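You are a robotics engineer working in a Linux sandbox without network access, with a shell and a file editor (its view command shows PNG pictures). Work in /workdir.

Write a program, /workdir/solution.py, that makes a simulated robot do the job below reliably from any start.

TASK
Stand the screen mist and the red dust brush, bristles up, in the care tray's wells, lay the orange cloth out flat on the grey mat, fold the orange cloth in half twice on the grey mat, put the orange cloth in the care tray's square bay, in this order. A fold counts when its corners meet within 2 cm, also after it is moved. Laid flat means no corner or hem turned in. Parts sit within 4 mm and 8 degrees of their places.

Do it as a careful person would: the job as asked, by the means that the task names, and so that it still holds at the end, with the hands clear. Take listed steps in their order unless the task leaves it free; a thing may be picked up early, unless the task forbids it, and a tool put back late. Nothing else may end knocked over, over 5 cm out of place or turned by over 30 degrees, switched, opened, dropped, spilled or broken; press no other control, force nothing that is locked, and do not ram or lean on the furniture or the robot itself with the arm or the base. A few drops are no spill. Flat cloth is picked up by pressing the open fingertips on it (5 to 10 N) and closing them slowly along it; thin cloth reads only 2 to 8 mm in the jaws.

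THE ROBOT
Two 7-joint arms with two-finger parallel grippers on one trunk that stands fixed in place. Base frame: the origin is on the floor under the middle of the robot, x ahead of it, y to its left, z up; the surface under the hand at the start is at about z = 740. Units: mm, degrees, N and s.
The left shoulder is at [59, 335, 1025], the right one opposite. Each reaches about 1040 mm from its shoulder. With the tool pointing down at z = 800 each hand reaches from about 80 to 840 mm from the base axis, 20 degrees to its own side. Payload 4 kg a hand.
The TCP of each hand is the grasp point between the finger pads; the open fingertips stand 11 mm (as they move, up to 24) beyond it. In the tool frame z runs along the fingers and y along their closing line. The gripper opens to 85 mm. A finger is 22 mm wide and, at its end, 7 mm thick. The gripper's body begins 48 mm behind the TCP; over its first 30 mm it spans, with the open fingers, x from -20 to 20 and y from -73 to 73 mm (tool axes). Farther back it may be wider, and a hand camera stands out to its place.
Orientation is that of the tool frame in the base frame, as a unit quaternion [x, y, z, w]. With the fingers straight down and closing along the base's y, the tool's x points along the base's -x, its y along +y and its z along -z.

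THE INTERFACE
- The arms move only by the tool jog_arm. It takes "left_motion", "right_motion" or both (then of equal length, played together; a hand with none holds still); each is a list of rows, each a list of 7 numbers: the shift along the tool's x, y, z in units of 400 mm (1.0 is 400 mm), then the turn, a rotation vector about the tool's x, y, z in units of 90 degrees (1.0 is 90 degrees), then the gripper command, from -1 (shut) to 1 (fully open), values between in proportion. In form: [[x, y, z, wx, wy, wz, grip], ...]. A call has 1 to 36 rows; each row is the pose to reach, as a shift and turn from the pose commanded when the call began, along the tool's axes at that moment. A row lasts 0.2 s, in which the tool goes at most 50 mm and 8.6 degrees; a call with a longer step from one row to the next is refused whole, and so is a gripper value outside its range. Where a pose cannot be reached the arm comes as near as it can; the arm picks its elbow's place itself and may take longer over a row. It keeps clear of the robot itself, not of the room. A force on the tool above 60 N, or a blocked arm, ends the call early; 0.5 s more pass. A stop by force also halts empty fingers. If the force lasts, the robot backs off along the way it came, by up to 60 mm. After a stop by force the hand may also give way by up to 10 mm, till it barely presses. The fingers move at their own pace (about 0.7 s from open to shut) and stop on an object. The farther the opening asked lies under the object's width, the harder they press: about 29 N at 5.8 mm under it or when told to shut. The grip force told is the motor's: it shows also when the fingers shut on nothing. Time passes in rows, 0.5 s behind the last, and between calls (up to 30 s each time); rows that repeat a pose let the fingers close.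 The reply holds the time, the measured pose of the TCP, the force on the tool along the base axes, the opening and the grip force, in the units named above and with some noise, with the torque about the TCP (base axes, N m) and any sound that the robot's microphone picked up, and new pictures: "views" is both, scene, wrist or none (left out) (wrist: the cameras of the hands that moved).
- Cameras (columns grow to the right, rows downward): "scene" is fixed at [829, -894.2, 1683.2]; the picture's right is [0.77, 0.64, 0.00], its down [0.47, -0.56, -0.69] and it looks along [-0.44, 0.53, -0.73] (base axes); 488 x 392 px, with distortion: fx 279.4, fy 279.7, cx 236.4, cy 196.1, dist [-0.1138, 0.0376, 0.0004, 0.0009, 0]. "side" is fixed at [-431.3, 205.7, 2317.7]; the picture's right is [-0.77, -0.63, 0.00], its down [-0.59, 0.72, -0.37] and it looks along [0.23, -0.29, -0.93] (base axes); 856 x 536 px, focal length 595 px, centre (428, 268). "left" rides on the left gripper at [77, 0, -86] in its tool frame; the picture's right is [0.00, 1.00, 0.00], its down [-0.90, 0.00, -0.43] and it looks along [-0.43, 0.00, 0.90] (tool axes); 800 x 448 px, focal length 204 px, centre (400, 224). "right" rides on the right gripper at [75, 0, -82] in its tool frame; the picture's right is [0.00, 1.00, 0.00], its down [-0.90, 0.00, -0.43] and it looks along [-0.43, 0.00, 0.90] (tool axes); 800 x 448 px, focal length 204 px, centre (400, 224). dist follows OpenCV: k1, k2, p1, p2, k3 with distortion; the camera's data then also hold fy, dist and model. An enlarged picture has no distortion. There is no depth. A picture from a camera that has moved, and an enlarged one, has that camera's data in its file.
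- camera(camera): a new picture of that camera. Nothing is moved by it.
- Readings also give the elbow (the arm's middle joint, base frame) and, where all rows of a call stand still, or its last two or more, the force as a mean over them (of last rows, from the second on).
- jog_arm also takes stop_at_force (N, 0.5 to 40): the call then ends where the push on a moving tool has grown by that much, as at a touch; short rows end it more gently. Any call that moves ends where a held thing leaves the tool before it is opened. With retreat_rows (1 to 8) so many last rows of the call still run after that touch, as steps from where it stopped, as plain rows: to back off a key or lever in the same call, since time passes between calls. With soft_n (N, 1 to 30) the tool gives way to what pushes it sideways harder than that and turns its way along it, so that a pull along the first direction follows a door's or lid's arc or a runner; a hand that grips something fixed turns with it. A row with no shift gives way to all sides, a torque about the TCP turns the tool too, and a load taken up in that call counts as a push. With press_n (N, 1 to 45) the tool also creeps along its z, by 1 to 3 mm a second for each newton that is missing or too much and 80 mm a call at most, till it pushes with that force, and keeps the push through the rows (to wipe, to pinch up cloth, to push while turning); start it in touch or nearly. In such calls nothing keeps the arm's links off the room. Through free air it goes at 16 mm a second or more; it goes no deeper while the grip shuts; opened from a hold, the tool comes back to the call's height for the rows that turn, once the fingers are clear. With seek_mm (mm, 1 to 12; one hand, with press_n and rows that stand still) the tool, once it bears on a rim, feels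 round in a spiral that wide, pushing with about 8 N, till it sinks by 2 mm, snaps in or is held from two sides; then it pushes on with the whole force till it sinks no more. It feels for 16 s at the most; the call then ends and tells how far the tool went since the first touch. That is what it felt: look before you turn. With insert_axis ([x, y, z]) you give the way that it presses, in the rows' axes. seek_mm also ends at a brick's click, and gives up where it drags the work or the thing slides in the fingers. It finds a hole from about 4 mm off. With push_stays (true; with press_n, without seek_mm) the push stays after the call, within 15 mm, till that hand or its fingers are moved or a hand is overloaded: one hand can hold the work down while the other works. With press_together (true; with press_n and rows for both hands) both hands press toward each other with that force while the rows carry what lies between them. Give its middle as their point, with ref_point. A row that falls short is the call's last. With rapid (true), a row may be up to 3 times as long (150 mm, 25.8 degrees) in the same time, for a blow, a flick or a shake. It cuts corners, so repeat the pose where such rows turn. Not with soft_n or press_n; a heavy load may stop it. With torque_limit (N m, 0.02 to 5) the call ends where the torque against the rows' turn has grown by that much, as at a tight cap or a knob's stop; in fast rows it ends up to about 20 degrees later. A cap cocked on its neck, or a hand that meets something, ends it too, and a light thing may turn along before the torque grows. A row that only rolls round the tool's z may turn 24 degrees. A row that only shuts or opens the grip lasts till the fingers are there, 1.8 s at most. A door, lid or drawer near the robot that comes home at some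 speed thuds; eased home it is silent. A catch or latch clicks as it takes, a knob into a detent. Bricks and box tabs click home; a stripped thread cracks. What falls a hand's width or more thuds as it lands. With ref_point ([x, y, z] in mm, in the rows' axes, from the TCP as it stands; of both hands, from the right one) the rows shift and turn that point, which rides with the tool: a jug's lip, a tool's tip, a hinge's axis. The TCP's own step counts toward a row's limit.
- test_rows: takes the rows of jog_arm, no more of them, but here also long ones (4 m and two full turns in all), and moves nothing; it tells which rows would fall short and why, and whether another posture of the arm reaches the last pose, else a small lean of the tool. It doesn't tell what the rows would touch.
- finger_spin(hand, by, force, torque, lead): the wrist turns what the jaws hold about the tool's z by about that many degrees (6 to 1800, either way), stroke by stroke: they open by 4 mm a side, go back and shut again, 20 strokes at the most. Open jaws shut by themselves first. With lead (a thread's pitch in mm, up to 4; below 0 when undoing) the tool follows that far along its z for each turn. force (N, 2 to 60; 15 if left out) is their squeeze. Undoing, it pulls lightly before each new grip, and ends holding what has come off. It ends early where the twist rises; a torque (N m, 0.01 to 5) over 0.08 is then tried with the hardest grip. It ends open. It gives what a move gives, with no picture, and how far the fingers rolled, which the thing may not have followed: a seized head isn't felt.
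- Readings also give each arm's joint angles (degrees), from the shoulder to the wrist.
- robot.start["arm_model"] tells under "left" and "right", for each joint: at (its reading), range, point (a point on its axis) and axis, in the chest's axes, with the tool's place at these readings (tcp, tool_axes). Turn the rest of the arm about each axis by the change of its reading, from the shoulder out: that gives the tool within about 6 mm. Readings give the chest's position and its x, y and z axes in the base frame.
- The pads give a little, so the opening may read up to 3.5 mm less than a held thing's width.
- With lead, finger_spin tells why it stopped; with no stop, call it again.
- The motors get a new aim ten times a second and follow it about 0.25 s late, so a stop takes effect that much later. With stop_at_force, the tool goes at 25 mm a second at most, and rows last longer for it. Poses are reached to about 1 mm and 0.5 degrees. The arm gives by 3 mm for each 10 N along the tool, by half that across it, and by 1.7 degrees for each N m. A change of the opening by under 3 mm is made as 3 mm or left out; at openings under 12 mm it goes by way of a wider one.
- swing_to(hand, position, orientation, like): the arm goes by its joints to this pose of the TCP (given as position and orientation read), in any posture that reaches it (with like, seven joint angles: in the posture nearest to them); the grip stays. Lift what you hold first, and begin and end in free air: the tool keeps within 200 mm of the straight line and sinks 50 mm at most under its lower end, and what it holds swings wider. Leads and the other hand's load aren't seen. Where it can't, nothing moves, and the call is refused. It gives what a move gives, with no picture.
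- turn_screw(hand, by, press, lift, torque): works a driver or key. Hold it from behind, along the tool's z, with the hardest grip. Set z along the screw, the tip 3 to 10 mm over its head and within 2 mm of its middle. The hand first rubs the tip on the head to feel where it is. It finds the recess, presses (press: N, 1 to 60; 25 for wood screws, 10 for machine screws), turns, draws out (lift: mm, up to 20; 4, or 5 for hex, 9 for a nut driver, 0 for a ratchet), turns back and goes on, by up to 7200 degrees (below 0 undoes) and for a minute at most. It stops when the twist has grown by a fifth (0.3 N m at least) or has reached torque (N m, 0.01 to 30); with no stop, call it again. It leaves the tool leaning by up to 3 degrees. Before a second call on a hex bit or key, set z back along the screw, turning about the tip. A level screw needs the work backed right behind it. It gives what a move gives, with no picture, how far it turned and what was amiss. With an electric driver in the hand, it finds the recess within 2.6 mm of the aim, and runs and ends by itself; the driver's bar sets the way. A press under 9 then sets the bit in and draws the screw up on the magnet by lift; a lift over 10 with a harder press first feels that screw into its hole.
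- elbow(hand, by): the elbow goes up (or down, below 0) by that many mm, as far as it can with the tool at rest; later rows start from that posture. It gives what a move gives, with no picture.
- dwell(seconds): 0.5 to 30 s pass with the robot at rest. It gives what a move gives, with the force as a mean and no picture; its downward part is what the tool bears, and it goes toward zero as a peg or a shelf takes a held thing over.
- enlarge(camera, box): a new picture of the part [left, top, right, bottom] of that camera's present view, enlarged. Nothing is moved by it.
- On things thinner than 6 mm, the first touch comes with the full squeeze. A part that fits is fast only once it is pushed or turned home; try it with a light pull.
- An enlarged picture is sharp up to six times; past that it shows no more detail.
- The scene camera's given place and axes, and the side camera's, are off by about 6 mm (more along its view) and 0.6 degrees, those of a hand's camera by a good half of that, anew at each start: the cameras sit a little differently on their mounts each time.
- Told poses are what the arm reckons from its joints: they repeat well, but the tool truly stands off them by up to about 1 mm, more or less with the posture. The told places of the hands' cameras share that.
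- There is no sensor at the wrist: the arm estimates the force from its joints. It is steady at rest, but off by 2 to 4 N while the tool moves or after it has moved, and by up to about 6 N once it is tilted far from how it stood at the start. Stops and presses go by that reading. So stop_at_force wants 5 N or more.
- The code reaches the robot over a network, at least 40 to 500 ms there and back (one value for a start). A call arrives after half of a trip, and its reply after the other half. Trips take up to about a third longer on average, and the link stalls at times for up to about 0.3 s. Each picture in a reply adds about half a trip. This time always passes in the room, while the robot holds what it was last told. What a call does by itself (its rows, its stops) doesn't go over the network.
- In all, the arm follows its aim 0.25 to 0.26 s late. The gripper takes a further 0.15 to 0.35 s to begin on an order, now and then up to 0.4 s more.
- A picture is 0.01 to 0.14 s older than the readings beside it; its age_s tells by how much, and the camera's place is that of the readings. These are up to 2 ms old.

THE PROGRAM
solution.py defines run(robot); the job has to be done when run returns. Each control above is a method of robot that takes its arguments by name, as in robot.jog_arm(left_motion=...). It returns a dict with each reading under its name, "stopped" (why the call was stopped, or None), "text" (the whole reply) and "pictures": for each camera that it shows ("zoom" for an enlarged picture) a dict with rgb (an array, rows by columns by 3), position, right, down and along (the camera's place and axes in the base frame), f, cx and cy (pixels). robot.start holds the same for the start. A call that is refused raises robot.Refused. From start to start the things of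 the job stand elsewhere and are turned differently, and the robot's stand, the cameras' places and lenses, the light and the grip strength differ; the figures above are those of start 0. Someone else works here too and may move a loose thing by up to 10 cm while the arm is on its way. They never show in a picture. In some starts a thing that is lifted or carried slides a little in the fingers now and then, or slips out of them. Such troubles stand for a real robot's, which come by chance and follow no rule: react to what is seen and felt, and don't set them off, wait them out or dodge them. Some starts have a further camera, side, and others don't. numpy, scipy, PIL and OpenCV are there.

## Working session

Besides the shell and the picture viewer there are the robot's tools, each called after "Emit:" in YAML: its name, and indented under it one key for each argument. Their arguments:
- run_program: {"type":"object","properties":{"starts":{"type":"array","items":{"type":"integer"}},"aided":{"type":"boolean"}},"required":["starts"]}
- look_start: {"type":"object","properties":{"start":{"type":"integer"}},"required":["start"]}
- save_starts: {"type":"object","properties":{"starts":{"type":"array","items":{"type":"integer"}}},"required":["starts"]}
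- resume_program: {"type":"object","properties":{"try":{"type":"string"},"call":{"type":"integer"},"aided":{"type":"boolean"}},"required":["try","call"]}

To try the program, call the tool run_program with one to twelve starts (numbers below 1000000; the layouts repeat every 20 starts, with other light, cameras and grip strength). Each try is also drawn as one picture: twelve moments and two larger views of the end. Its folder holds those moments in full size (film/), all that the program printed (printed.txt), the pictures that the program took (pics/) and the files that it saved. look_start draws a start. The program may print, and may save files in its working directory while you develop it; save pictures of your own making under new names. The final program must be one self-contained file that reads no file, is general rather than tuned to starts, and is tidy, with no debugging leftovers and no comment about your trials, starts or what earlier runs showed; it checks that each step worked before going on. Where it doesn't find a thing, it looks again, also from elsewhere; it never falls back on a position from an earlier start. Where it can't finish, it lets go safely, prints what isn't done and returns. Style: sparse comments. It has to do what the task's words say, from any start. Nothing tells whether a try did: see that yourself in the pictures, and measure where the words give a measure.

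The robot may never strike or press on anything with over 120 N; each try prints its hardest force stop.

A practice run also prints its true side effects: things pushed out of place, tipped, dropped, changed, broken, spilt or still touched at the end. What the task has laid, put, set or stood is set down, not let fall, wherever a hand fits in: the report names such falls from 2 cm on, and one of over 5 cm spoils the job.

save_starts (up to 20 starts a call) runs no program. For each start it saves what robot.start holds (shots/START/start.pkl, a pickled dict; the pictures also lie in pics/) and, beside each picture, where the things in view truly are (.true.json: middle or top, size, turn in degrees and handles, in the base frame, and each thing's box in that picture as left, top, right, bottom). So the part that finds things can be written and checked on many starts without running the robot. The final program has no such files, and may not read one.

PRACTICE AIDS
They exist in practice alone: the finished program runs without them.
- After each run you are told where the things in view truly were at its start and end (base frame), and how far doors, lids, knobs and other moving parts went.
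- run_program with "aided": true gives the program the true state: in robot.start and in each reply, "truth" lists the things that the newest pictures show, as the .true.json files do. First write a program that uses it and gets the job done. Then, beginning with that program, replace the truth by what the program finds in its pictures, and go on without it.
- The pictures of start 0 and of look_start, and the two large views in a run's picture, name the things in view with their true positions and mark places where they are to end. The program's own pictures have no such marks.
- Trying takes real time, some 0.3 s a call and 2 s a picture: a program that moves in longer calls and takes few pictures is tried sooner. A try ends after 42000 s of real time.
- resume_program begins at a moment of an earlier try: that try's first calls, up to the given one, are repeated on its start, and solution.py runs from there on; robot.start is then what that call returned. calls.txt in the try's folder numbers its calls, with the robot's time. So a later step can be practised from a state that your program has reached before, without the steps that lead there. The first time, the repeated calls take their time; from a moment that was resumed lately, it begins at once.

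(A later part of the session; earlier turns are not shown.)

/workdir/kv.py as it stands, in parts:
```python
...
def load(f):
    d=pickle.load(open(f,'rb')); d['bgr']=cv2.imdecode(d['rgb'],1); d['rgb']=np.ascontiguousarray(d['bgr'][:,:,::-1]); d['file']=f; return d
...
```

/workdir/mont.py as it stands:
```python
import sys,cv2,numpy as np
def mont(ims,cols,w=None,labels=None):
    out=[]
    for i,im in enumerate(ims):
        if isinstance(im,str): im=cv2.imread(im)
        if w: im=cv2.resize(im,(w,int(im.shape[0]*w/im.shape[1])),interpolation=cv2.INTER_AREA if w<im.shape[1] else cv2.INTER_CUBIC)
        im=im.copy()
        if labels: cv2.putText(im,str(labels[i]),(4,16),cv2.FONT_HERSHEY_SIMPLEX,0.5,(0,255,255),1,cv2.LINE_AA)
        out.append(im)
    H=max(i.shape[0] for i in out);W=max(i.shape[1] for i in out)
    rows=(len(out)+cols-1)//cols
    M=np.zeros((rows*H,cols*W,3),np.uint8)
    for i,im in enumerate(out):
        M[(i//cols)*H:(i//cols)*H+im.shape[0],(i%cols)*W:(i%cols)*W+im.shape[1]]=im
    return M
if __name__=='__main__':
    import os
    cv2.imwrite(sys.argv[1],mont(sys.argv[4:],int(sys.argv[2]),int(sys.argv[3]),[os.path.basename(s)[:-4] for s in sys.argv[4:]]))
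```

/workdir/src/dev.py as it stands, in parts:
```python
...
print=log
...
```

View /workdir/runs/052_start63/film.png

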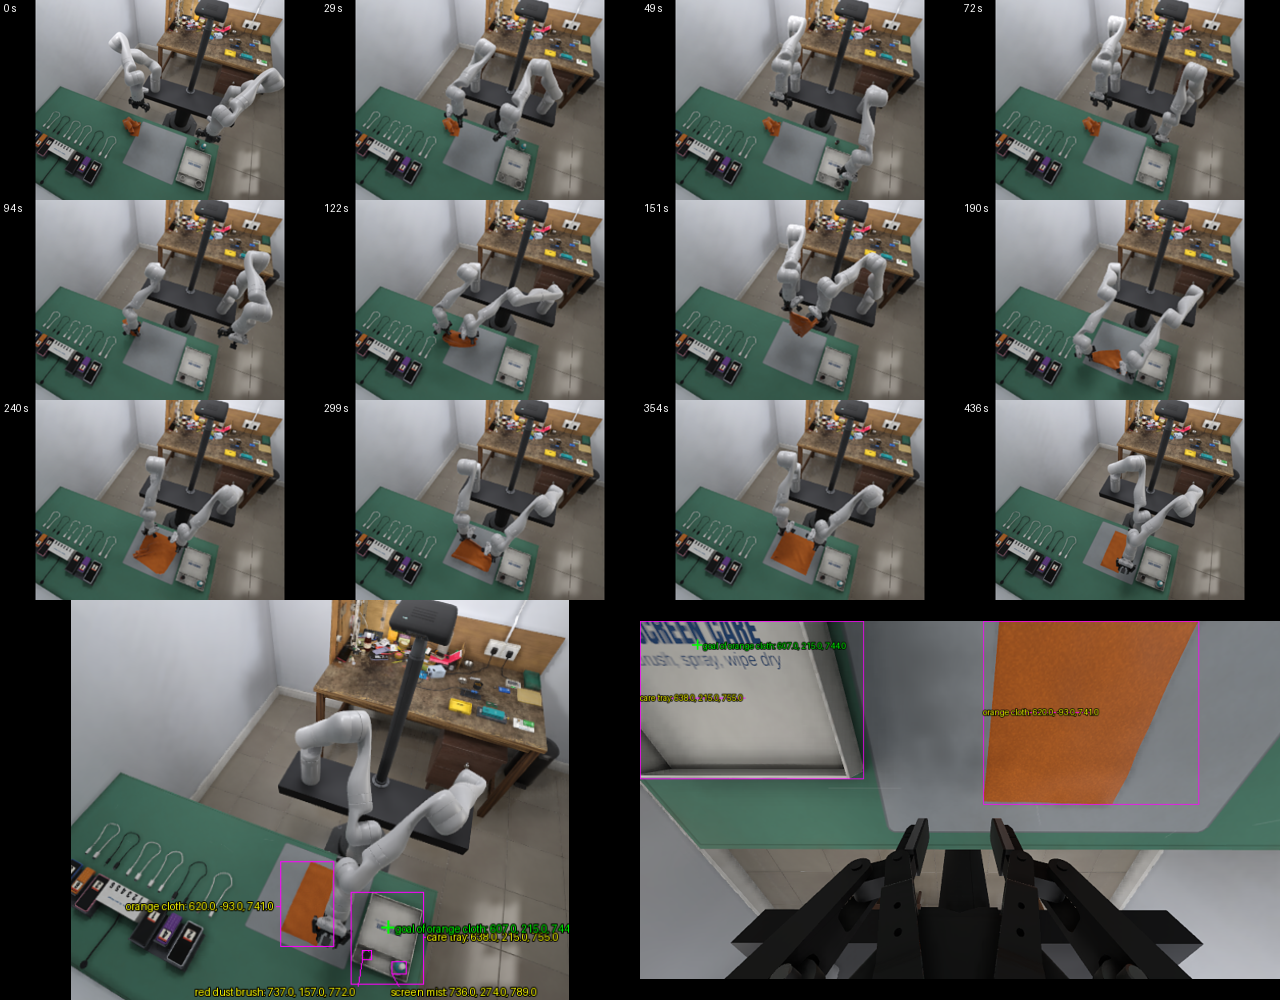

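```bash
cd /workdir; python3 - <<'E'
import pickle,glob,re
fs=sorted(glob.glob('runs/052_start63/k*.pkl'))
last={}
for f in fs:
    d=pickle.load(open(f,'rb'))
    for t in d['now'].get('truth') or []:
        if t['name'] in('screen mist',):
            v=(tuple(t.get('centre',t.get('top'))),t.get('turn'),t.get('tilt'))
            if last.get(t['name'])!=v: print(f.split('/')[-1],t['name'],v)
            last[t['name']]=v
print([t['name'] for t in d['now']['truth']])
E
grep -n "lay_flat" runs/052_start6[1246789]/log.txt | grep "carry" | grep -E "76[0-9]\] " | cut -c1-200 | head
```

```text
k004_survey_l.pkl screen mist ((472.0, 238.0, 785.0), None, 0)
k027_insert_l.pkl screen mist ((681.0, 276.0, 829.0), None, 0)
k034_close_up_l.pkl screen mist ((736.0, 274.0, 789.0), None, 0)
['screen mist', 'red dust brush', 'orange cloth', 'grey mat', "care tray's square bay", 'care tray', 'white charging lead']
runs/052_start61/log.txt:133:#100 205.6s/1374 jog_ carry<lay_flat | l [450,139,768] [-90,0,0] w1.9 F[-2,-1,1] | r [451,-133,766] [90,0,0] w1.9 F[-1,1,0] C[[676,-137,741],[433,-141,741],[432,149,741],[
runs/052_start62/log.txt:133:#100 190.9s/1182 jog_ carry<lay_flat | l [449,141,768] [-90,0,0] w2.0 F[0,-1,0] | r [448,-133,768] [90,0,0] w2.4 F[-1,0,3] C[[678,-144,741],[431,-140,741],[431,153,740],[6
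runs/052_start62/log.txt:275:#202 406.7s/2895 jog_ carry<lay_flat | l [450,135,767] [-90,0,0] w2.0 F[-1,0,0] | r [446,-128,775] [90,0,1] w2.4 F[-6,-4,16] C[[449,-92,741],[430,148,741],[677,140,741],[6
runs/052_start64/log.txt:195:#142 271.6s/2073 jog_ carry<lay_flat | l [500,177,767] [-90,0,0] w2.1 F[0,-1,3] | r [500,-66,767] [90,0,0] w2.1 F[0,2,1] C[[483,-73,741],[486,146,744],[724,148,742],[725,-
runs/052_start64/log.txt:242:#175 337.4s/2668 jog_ carry<lay_flat | l [500,188,768] [-90,0,0] w2.1 F[1,0,1] | r [501,-76,767] [90,0,0] w2.1 F[-3,0,2] C[[484,-88,740],[500,162,768],[707,87,742],[729,-8
runs/052_start64/log.txt:298:#219 413.6s/3083 jog_ carry<lay_flat | l [499,198,767] [-90,0,0] w2.1 F[0,0,2] | r [501,-86,767] [90,0,0] w2.1 F[-5,0,-1] C[[484,-99,741],[503,178,777],[713,201,741],[728,
runs/052_start66/log.txt:158:#117 237.0s/1542 jog_ carry<lay_flat | l [450,138,768] [-90,0,0] w2.0 F[0,-2,2] | r [449,-129,768] [90,0,0] w2.0 F[-2,1,7] C[[675,154,746],[429,124,741],[433,-141,741],[67
runs/052_start66/log.txt:280:#208 431.9s/2996 jog_ carry<lay_flat | l [451,136,767] [-90,0,0] w2.0 F[0,2,2] | r [448,-128,767] [90,0,0] w2.3 F[1,0,1] C[[434,-145,741],[434,140,741],[677,141,741],[675,
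runs/052_start67/log.txt:171:#126 281.5s/1739 jog_ carry<lay_flat | l [550,92,766] [-90,0,0] w2.0 F[0,0,1] | r [549,-182,766] [90,0,0] w2.0 F[1,0,4] C[[533,102,740],[530,-190,740],[780,-194,741],[779,
runs/052_start68/log.txt:199:#145 277.1s/1874 jog_ carry<lay_flat | l [551,185,771] [-89,0,0] w2.5 F[2,2,2] | r [552,-77,768] [-90,0,0] w2.1 F[0,0,0] C[[772,166,741],[737,-113,741],[537,-82,741],[533,
```

```bash
cd /workdir; cat src/items.py; for k in 60 61 62 63 64 65 66 67 68 69 70 74; do echo -n "$k: "; grep -E "^#2[2-5] " runs/052_start$k/log.txt | grep -oE "\] \[[-0-9,]+\] w" | tr -d ']w[' | tr '\n' ' '; echo; done
```

```text
class Placer(Eyes):
    """Stands the round things in their wells, with the left hand."""

    foot_in_hand = None

    def overview(self, turn):
        """A picture of the bench to the mat's left; each turn has another viewpoint."""
        u, v, height = ((-60, 310, 240), (-10, 200, 290), (-110, 400, 290), (20, 330, 330), (-60, 20, 300))[turn % 5]
        p = at(self.mat.world(u, v), self.z + height)
        self.rise(["left"], 150)
        self.go("left", p, self.reachable("left", p, self.mat.angle, 15), 85, hold=1)
        return self.picture("left")

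    def see_tray(self):
        for turn in range(4):
            pic = self.overview(turn)
            tray = find_tray(pic, self.mat.world(20, 290), self.z)
            if tray:
                self.tray = tray
                return pic
        raise GiveUp("the care tray was not found")

    def floor(self, xy):
        return self.z + FLOOR * (self.tray.outside(xy) < 0)

    def close_up(self, item, xy, tilt, opening, aside=0.0):
        """A picture from just over the place, a little to the camera's side of it."""
        p = at(xy[:2] + toward(tilt[0]) * 25 + toward(tilt[0] + 90) * aside, self.z + 130)
        self.go("left", p, self.lean_to_reach("left", p, tilt, spare=5), opening, hold=1)
        return self.picture("left", Pose(at(xy, self.z)).box(item.height, item.radius + 45))

    def any_pose(self, item, xy):
        """The pose of a thing that doesn't stand upright, from two sides."""
        pics = [self.close_up(item, xy, (0, 12), 85, aside) for aside in (-55, 55)]
        axes = [at(way, 0) for way in circle(8)]
        seeds = [item.fit(pics, Pose(at(xy, self.floor(xy) + item.radius) - axis * item.grip * 0.7, axis)) for axis in axes]
        seeds = sorted(seeds, key=lambda pose: -pose.match)[:3] + [Pose(at(xy, self.floor(xy) + 10))]
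        return max((item.fit(pics, pose, 5) for pose in seeds), key=lambda pose: pose.match)

    def locate(self, item, pic):
        for turn in range(1, 6):
            spots = item.spots(pic, self.z)
            poses = [item.fit([pic], Pose(at(xy, self.floor(xy)))) for xy in spots]
            best = max(poses, key=lambda pose: pose.match, default=None)
            if best and best.match > 0.5 and self.tray.outside(best.foot) > 0:
                return best
            for xy in spots[:2]:
                pose = self.any_pose(item, xy)
                if pose.match > 0.5:
                    return pose if pose.lean > 6 else Pose(pose.foot)
            pic = self.overview(turn)
        raise GiveUp(f"the {item.name} was not found")

    def place_pitch(self, item):
        tilt = self.level_tilt("left", [self.tray.world(item.well.place + vec(15, 0))], 0, 90)
        if tilt is None:
            raise GiveUp("the wells are out of reach")
        return max(tilt[1], 8.0)

    def grasp_pose(self, item, pose, others):
        """Where the hand takes the thing, with the open fingers clear of the others and of the tray."""
        pitch = max(self.place_pitch(item), pose.lean - 25) - pose.lean
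        spot = pose.foot + pose.axis * item.grip
        options = []
        for yaw in (wrap(heading(pose.axis) + 45) - 45,) if pose.lean else (0, 30, -30, 60, -60, 90, -90):
            tilt = vec(yaw, pitch, 0)
            p = spot + turn_of(tilt).apply([0, 0, 10 - tip_length(2 * item.radius)])
            p[2] += max(0.0, self.floor(spot) + 3 - (p + to_tip(tilt, 2 * item.radius))[2])
            fingers = Frame(spot, yaw, (13, item.radius + 16))
            room = [fingers.outside(xy) - 14 for xy in others]
            if spot[2] - 14 < self.z + RIM:
                room.append(np.abs(self.tray.outside(fingers.corners())).min())
            options.append((min(room + [14]) - abs(yaw) / 30 - 99 * (self.arms["left"].slack(p + UP * 30, tilt) < 3), p, tilt))
        return max(options, key=lambda option: option[0])[1:]

    def pick(self, item, pose, others):
        """Takes the thing and notes where its foot is in the tool's axes; tells whether the hand has it."""
        opening = 2 * item.radius + 18
        p, tilt = self.grasp_pose(item, pose, others)
        for _ in range(3 * (pose.lean == 0)):
            seen = item.fit([self.close_up(item, pose.foot, tilt, opening)], pose)
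            moved, pose = norm(seen.foot - pose.foot), seen
            if pose.match < 0.5:
                return False
            p, tilt = self.grasp_pose(item, pose, others)
            if moved < 10:
                break
        over = at(p, max(p[2] + 50, self.z + item.height + 32))
        self.go("left", over, tilt, opening)
        if not self.go("left", p, tilt, step=5, stop_at_force=9):
            return False
        seen = item.fit([self.picture("left", pose.box(item.height, item.radius + 15))], pose)
        log('AT GRIP', (seen.foot - pose.foot).round(1), round(seen.match, 2))
        if seen.match < 0.35 or norm(seen.foot - pose.foot) > 6:
            return False
        self.go("left", w=2 * item.radius - 8, hold=3)
        if not self.has(item):
            self.go("left", w=opening + 10, hold=2)
            return False
        self.foot_in_hand = self.rot("left").inv().apply(pose.foot - self.pos("left")) * vec(1, 0, 1)
        return True

    def has(self, item):
        return abs(self.width("left") - 2 * item.radius + 1) < 5.5

    def bring(self, item, foot, tilt, **kw):
        """Moves the foot of the held thing; tells whether it got there."""
        arrived = self.go("left", foot - turn_of(tilt).apply(self.foot_in_hand), tilt, **kw)
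        if not self.has(item):
            raise Slipped
        return arrived

    def lower(self, item, foot, tilt):
        """Lets the held thing down until it bears; tells by how much it stays over the place."""
        self.bring(item, foot - UP * 7, tilt, step=2.5, stop_at_force=7)
        return self.above(foot)

    def above(self, foot):
        return (self.pos("left") + self.rot("left").apply(self.foot_in_hand) - foot)[2]

    def release(self, item):
        self.go("left", w=2 * item.radius + 16, hold=2)
        self.go("left", self.pos("left") + UP * (item.height - item.grip + 30), step=20)

    def stand_on_mat(self, item, tilt):
        """Stands the held thing upright on the mat, to take it anew from there."""
        foot = at(self.mat.world(np.clip(600 - self.mat.middle[0], -120, 80), 120), self.z)
        self.bring(item, foot + UP * 48, tilt, step=30)
        self.bring(item, foot + UP * 14, tilt, step=15)
        self.lower(item, foot, tilt)
        self.release(item)

    def insert(self, item, tilt, height):
        """Carries the thing low over the tray, finds its well and lets it down in it; tells where that is, else None."""
        well, near = item.well, self.tray.world(item.well.place)
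        self.bring(item, at(near - toward(tilt[0]) * 55, self.z + height), tilt, step=30, hold=1)
        middle = well.find(self.picture("left", Pose(at(near, self.z + well.height)).box(0, 48)), near, self.z)
        if middle is None:
            return None
        seat = at(middle, self.z + FLOOR)
        self.bring(item, at(middle, self.z + RIM + 14), tilt, step=25)
        self.bring(item, at(middle, self.z + well.height + 8), tilt, step=8, hold=1)
        short = self.lower(item, seat, tilt)
        log('SHORT', round(short, 1))
        if short > 4:
            self.go("left", hold=2, press_n=12, seek_mm=6, insert_axis=self.rot("left").inv().apply(-UP).tolist())
            log('SOUGHT', round(self.above(seat), 1))
            if self.above(seat) > 8.5:
                self.bring(item, at(middle, self.z + RIM + 18), tilt, step=15)
                return None
        self.release(item)
        return middle

    def seated(self, item, near):
        """Whether the thing stands on the floor of its well."""
        pic = self.close_up(item, near, (0, 10), 85)
        pose = item.fit([pic], Pose(at(near, self.z + FLOOR)), sunk=item.well.height - FLOOR)
        log('SEATED', (pose.foot[:2] - near).round(1), round(pose.match, 2))
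        return pose.match > 0.5 and norm(pose.foot[:2] - near) < 4

    def stand_in_well(self, item, others):
        for _ in range(6):
            pic = self.see_tray()
            pose = self.locate(item, pic)
            log('LOCATED', pose.foot.round(1), round(pose.lean), round(pose.match, 2))
            well = self.tray.world(item.well.place)
            if norm(pose.foot[:2] - well) < 7 and pose.lean < 6 and pose.foot[2] < self.z + FLOOR + 5:
                return
            near = [other.fit([pic], Pose(at(xy, self.z))).foot[:2] for other in others for xy in other.spots(pic, self.z)[:1]]
            if not self.pick(item, pose, near):
                continue
            tilt = vec(0, self.tilt("left")[1] + pose.lean, 0)
            lane = Frame((pose.foot[:2] + well) / 2, heading(well - pose.foot[:2]), (norm(well - pose.foot[:2]) / 2, 0))
            height = 70 if pose.lean > 30 or any(lane.outside(xy) < 42 for xy in near) else 44
            try:
                self.go("left", self.pos("left") + UP * (self.z + height - min(pose.foot[2], self.z + 30)), step=15)
                if not self.has(item):
                    raise Slipped
                middle = self.insert(item, tilt, height) if pose.lean < 20 else None
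                if middle is None:
                    self.stand_on_mat(item, tilt)
                elif self.seated(item, middle):
                    return
            except Slipped:
                self.go("left", w=2 * item.radius + 16, hold=2)
        raise GiveUp(f"the {item.name} is not in its well")
60:  0,8,0   0,8,0   0,8,0  
61:  0,8,0   0,8,0   0,8,0  
62:  0,8,0   0,8,0   0,8,0  
63:  30,8,0   30,8,0   30,8,0  
64:  0,8,0   0,8,0   0,8,0  
65:  0,8,0   0,8,0   0,8,0  
66:  0,8,0   0,8,0   0,8,0  
67:  0,8,0   0,8,0   0,8,0  
68:  0,8,0   0,8,0   0,8,0  
69:  0,8,0   0,8,0   0,8,0  
70:  0,8,0   0,8,0   0,8,0  
74:  0,16,0   0,16,0   0,16,0  
```

```bash
cd /workdir; cat kv.py | head -30; for s in 60 64 65 68; do ls runs/052_start$s | grep look_r | tr '\n' ' ' | sed 's/_look_r.pkl//g'; echo; done; python3 kv.py 5 380 "052_start60/k1[0-3]*look_r.pkl" "052_start64/k1[4-9]*look_r.pkl" "052_start64/k2*look_r.pkl" "052_start68/k1[4-9]*look_r.pkl" "052_start68/k2*look_r.pkl"
```

```text
import pickle,glob,cv2,numpy as np,re,sys
from mont import mont
def load(f):
    d=pickle.load(open(f,'rb')); d['bgr']=cv2.imdecode(d['rgb'],1); d['rgb']=np.ascontiguousarray(d['bgr'][:,:,::-1]); d['file']=f; return d
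def files(pat):
    return sorted(glob.glob('/workdir/runs/'+pat),key=lambda f:(int(re.search(r'runs/(\d+)',f)[1]),int(re.search(r'start(\d+)',f)[1]),f))
def proj(pic,P):
    d=np.asarray(P,float)-pic['position']
    return np.stack([pic['cx']+pic['f']*(d@pic['right'])/(d@pic['along']),pic['cy']+pic['f']*(d@pic['down'])/(d@pic['along'])],-1)
def truth(d,name='orange cloth'):
    for t in d['now'].get('truth') or []:
        if t['name']==name: return t
def marked(d):
    im=d['bgr'].copy(); t=truth(d)
    if t:
        for i,(u,v) in enumerate(proj(d,t['own_corners'])):
            if abs(u)<5000 and abs(v)<5000:
                cv2.circle(im,(int(u),int(v)),7,(255,255,0),1); cv2.putText(im,str(i),(int(u)+8,int(v)),0,0.6,(255,255,0),2)
    return im
def label(f): return re.search(r'start(\d+)',f)[1]+' '+f.split('/')[-1][1:-4]
if __name__=='__main__':
    fs=[]
    for p in sys.argv[3:]: fs+=files(p)
    if len(sys.argv)>4: fs=sorted(fs,key=lambda f:(int(re.search(r'runs/(\d+)',f)[1]),int(re.search(r'start(\d+)',f)[1]),f))
    cv2.imwrite('/workdir/tmp/a.png',mont([marked(load(f)) for f in fs],int(sys.argv[1]),int(sys.argv[2]),[label(f) for f in fs]))
k056 k078 k091 k107 k114 k121 k128 k135 k152 k162 k174 k176 k181 
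k056 k078 k091 k103 k116 k128 k133 k149 k161 k166 k182 k189 k196 k203 k210 k226 
k056 k078 k080 k085 k107 k109 k114 k126 k139 k151 k156 k172 k182 k194 k199 
k056 k078 k080 k085 k097 k102 k114 k119 k131 k136 k152 k159 k166 k173 k180 k192 k197 k213 k220 k227 
```

View /workdir/tmp/a.png

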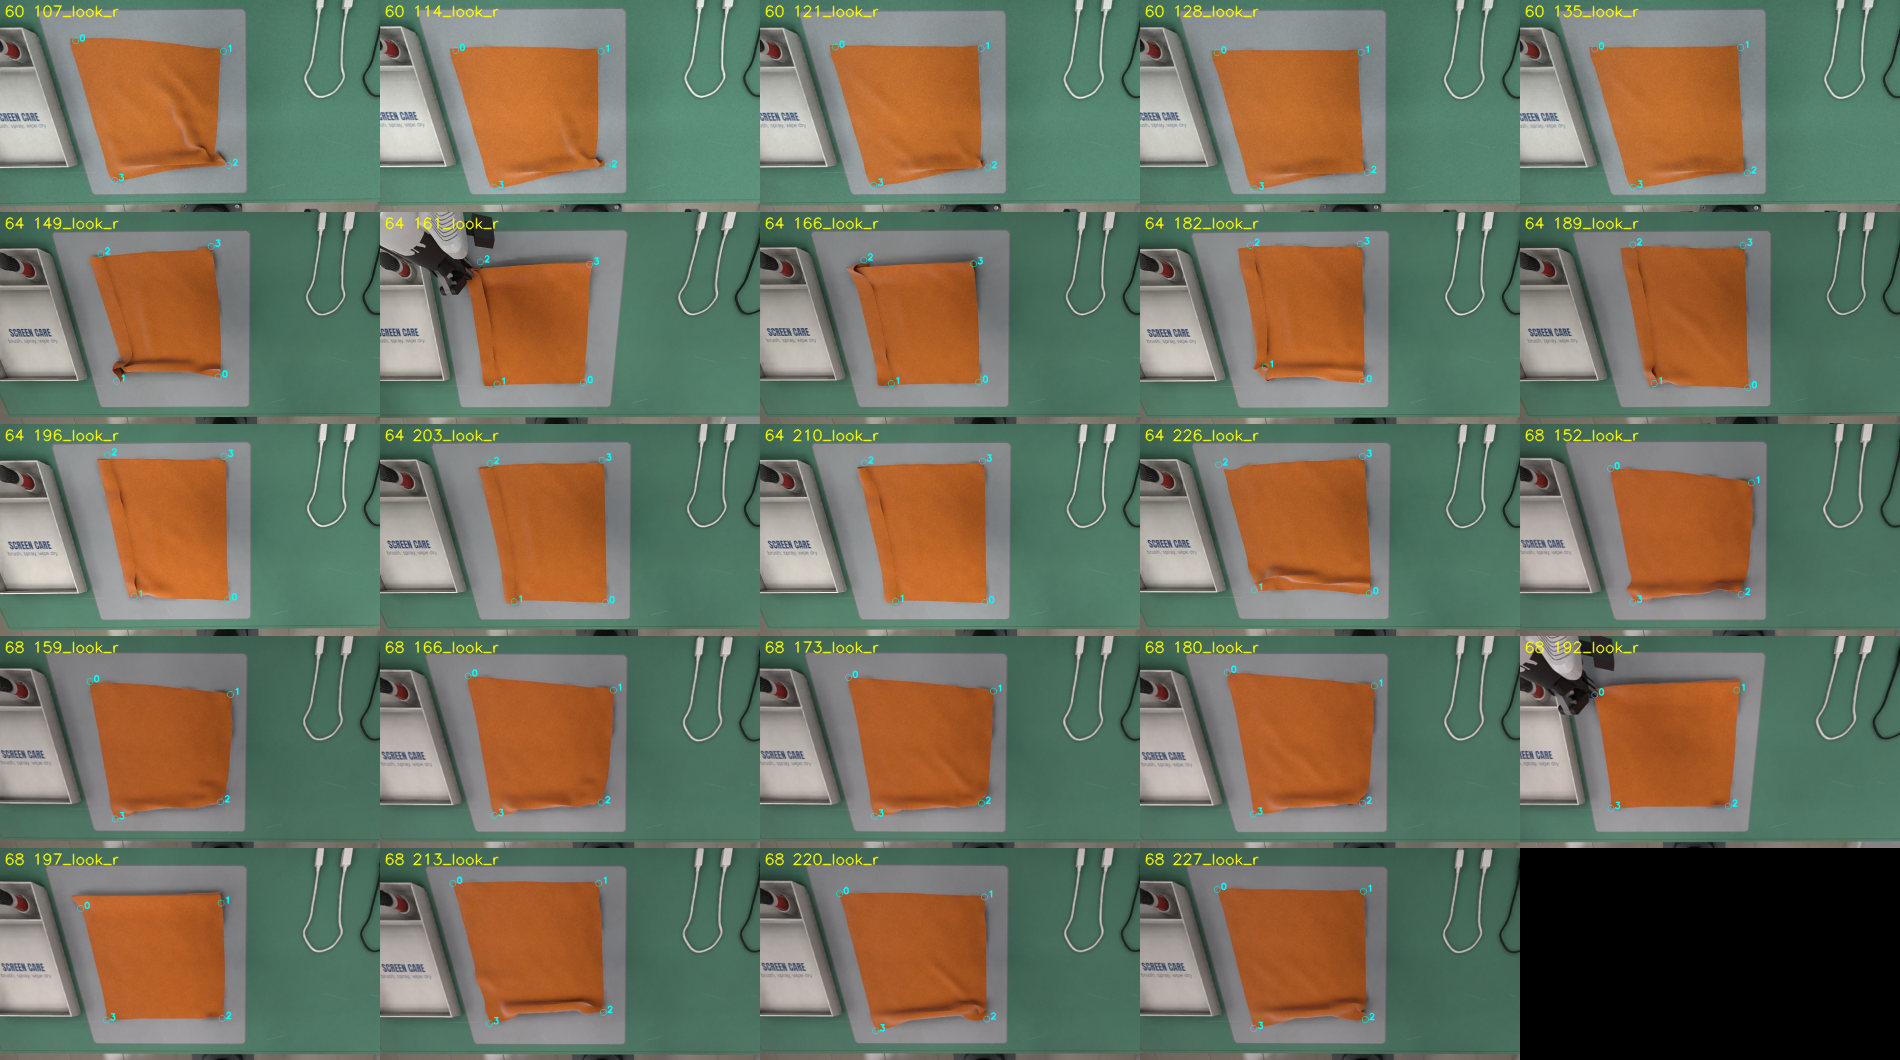

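```bash
cd /workdir; sed -n 22,102p src/shape.py; grep -h "^OPEN" runs/052_start64/log.txt | tail -11 | cut -c1-90;  grep -h "^OPEN" runs/052_start68/log.txt | tail -13 | cut -c1-90; grep -h "^OPEN" runs/052_start65/log.txt | tail -7 | cut -c1-90; python3 kv.py 5 380 "052_start65/k1[2-9]*look_r.pkl" "052_start63/k1[2-9]*look_r.pkl"
```

```text
class Corner:
    """A point of the outline with its two legs; doubt stays under 1 for a corner of the cloth that lies flat and free."""

    def __init__(self, sight, index):
        legs = [line_through(sight.walk(index, way, 5, 28)) for way in (1, -1)]
        self.legs = [leg[1] for leg in legs]
        self.inward = unit(self.legs[0] + self.legs[1])
        angle = float(angle_from(*self.legs))
        self.tip = crossing(*legs[0][:2], *legs[1][:2]) if 50 < angle < 130 else sight.line[index]
        grid = np.array([(a, b) for a in range(4, 27, 2) for b in range(4, 27, 2) if a + b < 36])
        blunt = np.linalg.norm(sight.line - self.tip, axis=1).min()
        self.doubt = norm([(angle - 90) / 12, blunt / 8, max(leg[2] for leg in legs) / 4,
                           sight.roughness(self.tip + grid @ np.array(self.legs))])
        self.cost = min(self.doubt, 3)

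    def near(self, places):
        return int(any(norm(self.tip - p[:2]) < 90 for p in places))

    def leg_to(self, xy):
        """Which leg points toward xy, and by how many degrees it misses."""
        off = [abs(wrap(heading(xy[:2] - self.tip) - heading(leg))) for leg in self.legs]
        return int(np.argmin(off)), min(off)


class Sight:
    """The cloth as the pictures show it: its outline on the bench and its corners."""

    def __init__(self, pics, chart, hidden=()):
        self.chart = chart
        self.mask = largest(morph(np.all([chart.mask(pic, orange) for pic in pics], 0), cv2.MORPH_OPEN, 1))
        self.area = self.mask.sum() * chart.cell ** 2
        if self.area < 2000:
            raise GiveUp("the orange cloth was not found")
        self.open = self.area / CLOTH ** 2
        self.line = chart.outline(self.mask)
        self.shades = []
        for pic in pics:
            r, g, b = channels(chart.draw(pic), 1.3)
            hue = (r - b) / (r + b + 8)
            self.shades.append((np.log(r + g + 8), hue - np.median(hue[self.mask])))
        bend = angle_from(np.roll(self.line, -20, 0) - self.line, np.roll(self.line, 20, 0) - self.line)
        peaks = np.flatnonzero((bend == ndimage.minimum_filter1d(bend, 31, mode="wrap")) & (bend < 155))
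        self.corners = [corner for corner in (Corner(self, i) for i in peaks) if not corner.near(hidden)]

    def walk(self, index, way, first, last):
        return self.line[(index + way * np.arange(first, last)) % len(self.line)]

    def roughness(self, points):
        """How unevenly the cloth is shaded at the points, in the best of the pictures."""
        seen = [[self.chart.read(image, points) for image in shade] for shade in self.shades]
        return min(norm([light.std() / 0.09, hue.std() / 0.04, hue.mean() / 0.15]) for light, hue in seen)

    def covers(self, points):
        return self.chart.read(self.mask, points) > 0.5

    def side_cost(self, p, q):
        """How unlike a side of the cloth the line from p to q is."""
        off = (self.line - p) @ normal(unit(q - p))
        return abs(norm(q - p) - 290) / 45 + min(off.max(), -off.min()) / 25 if 170 < norm(q - p) < 335 else np.inf

    def pairs(self, spent):
        """Corners that may be neighbours, with a cost for each two; the one on the robot's left comes first."""
        found = [(self.side_cost(a.tip, b.tip) + (a.cost + b.cost) / 2 + (0, 0.7, 4)[a.near(spent) + b.near(spent)], a, b)
                 for a in self.corners for b in self.corners if a.tip[1] - b.tip[1] > 90]
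        return sorted((item for item in found if item[0] < 9), key=lambda item: item[0])

    def tip_toward(self, way):
        return self.line[np.argmax(self.line @ way)]

    def box(self, near):
        """The rectangle round the cloth, and how far the cloth falls short of its worst corner."""
        frame = Frame.around(self.line, near)
        return frame, max(np.linalg.norm(self.line - p, axis=1).min() for p in frame.corners())


def free_hem(a, b):
    """Whether both corners lie free, a side's length apart, and face each other."""
    return (max(a.doubt, b.doubt) < 1.4 and 235 < norm(a.tip - b.tip) < 320
            and max(a.leg_to(b.tip)[1], b.leg_to(a.tip)[1]) < 27 and a.leg_to(b.tip)[0] != b.leg_to(a.tip)[0])
OPEN 71/73 box [7, 7] 1 [129.1, 138.5] gap 28.3 fill 0.893
OPEN 72/75 box [8, 1] 1 [129.5, 132.6] gap 25.5 fill 0.934
OPEN 71/75 box [21, -2] 2 [134.3, 130.2] gap 23.2 fill 0.902
OPEN 74/76 box [2, -1] 1 [130.6, 134.4] gap 12.7 fill 0.949
OPEN 74/76 box [4, 0] 0 [130.8, 129.5] gap 7.1 fill 0.978
OPEN 79/82 box [25, -13] -1 [142.1, 130.5] gap 11.2 fill 0.950
OPEN 84/86 box [14, -17] -1 [149.0, 129.8] gap 8.0 fill 0.969
OPEN 84/87 box [14, -16] 0 [149.0, 130.7] gap 11.3 fill 0.966
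OPEN 84/87 box [5, -13] 0 [151.3, 129.5] gap 11.4 fill 0.955
OPEN 84/88 box [6, -14] 0 [150.6, 130.5] gap 10.5 fill 0.959
OPEN 88/90 box [17, -4] 1 [141.9, 147.1] gap 19.7 fill 0.938
OPEN 75/79 box [18, -1] 2 [129.8, 145.0] gap 43.7 fill 0.886
OPEN 72/74 box [21, -21] 7 [119.9, 147.6] gap 33.6 fill 0.905
OPEN 72/76 box [26, -21] 8 [124.1, 146.5] gap 31.2 fill 0.883
OPEN 82/86 box [-5, -17] -3 [143.2, 147.0] gap 45.6 fill 0.872
OPEN 85/89 box [-13, -16] -2 [147.3, 147.8] gap 61.5 fill 0.869
OPEN 86/91 box [-3, -16] -3 [147.4, 148.0] gap 54.9 fill 0.883
OPEN 86/90 box [-5, -17] -2 [146.9, 147.2] gap 53.5 fill 0.891
OPEN 88/91 box [4, -17] -2 [147.8, 148.1] gap 47.6 fill 0.895
OPEN 86/87 box [10, -1] 1 [132.0, 151.6] gap 13.7 fill 0.954
OPEN 85/89 box [10, -2] 1 [131.2, 149.3] gap 11.9 fill 0.974
OPEN 88/94 box [18, 0] 0 [146.1, 147.4] gap 26.4 fill 0.915
OPEN 87/92 box [-3, -6] 1 [146.8, 147.2] gap 27.3 fill 0.900
OPEN 90/93 box [6, -6] 1 [147.8, 148.9] gap 21.4 fill 0.912
OPEN 69/72 box [26, 19] -9 [125.2, 127.7] gap 11.3 fill 0.958
OPEN 71/74 box [17, 6] -1 [129.7, 130.3] gap 21.2 fill 0.943
OPEN 72/77 box [18, 3] -2 [129.1, 127.5] gap 7.4 fill 0.976
OPEN 74/79 box [25, -7] -3 [142.6, 133.5] gap 30.3 fill 0.870
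OPEN 69/73 box [21, -6] -3 [139.2, 133.0] gap 50.1 fill 0.828
OPEN 62/63 box [38, 18] -7 [122.5, 129.1] gap 45.3 fill 0.877
OPEN 65/69 box [37, 19] -7 [120.3, 129.4] gap 18.8 fill 0.942
```

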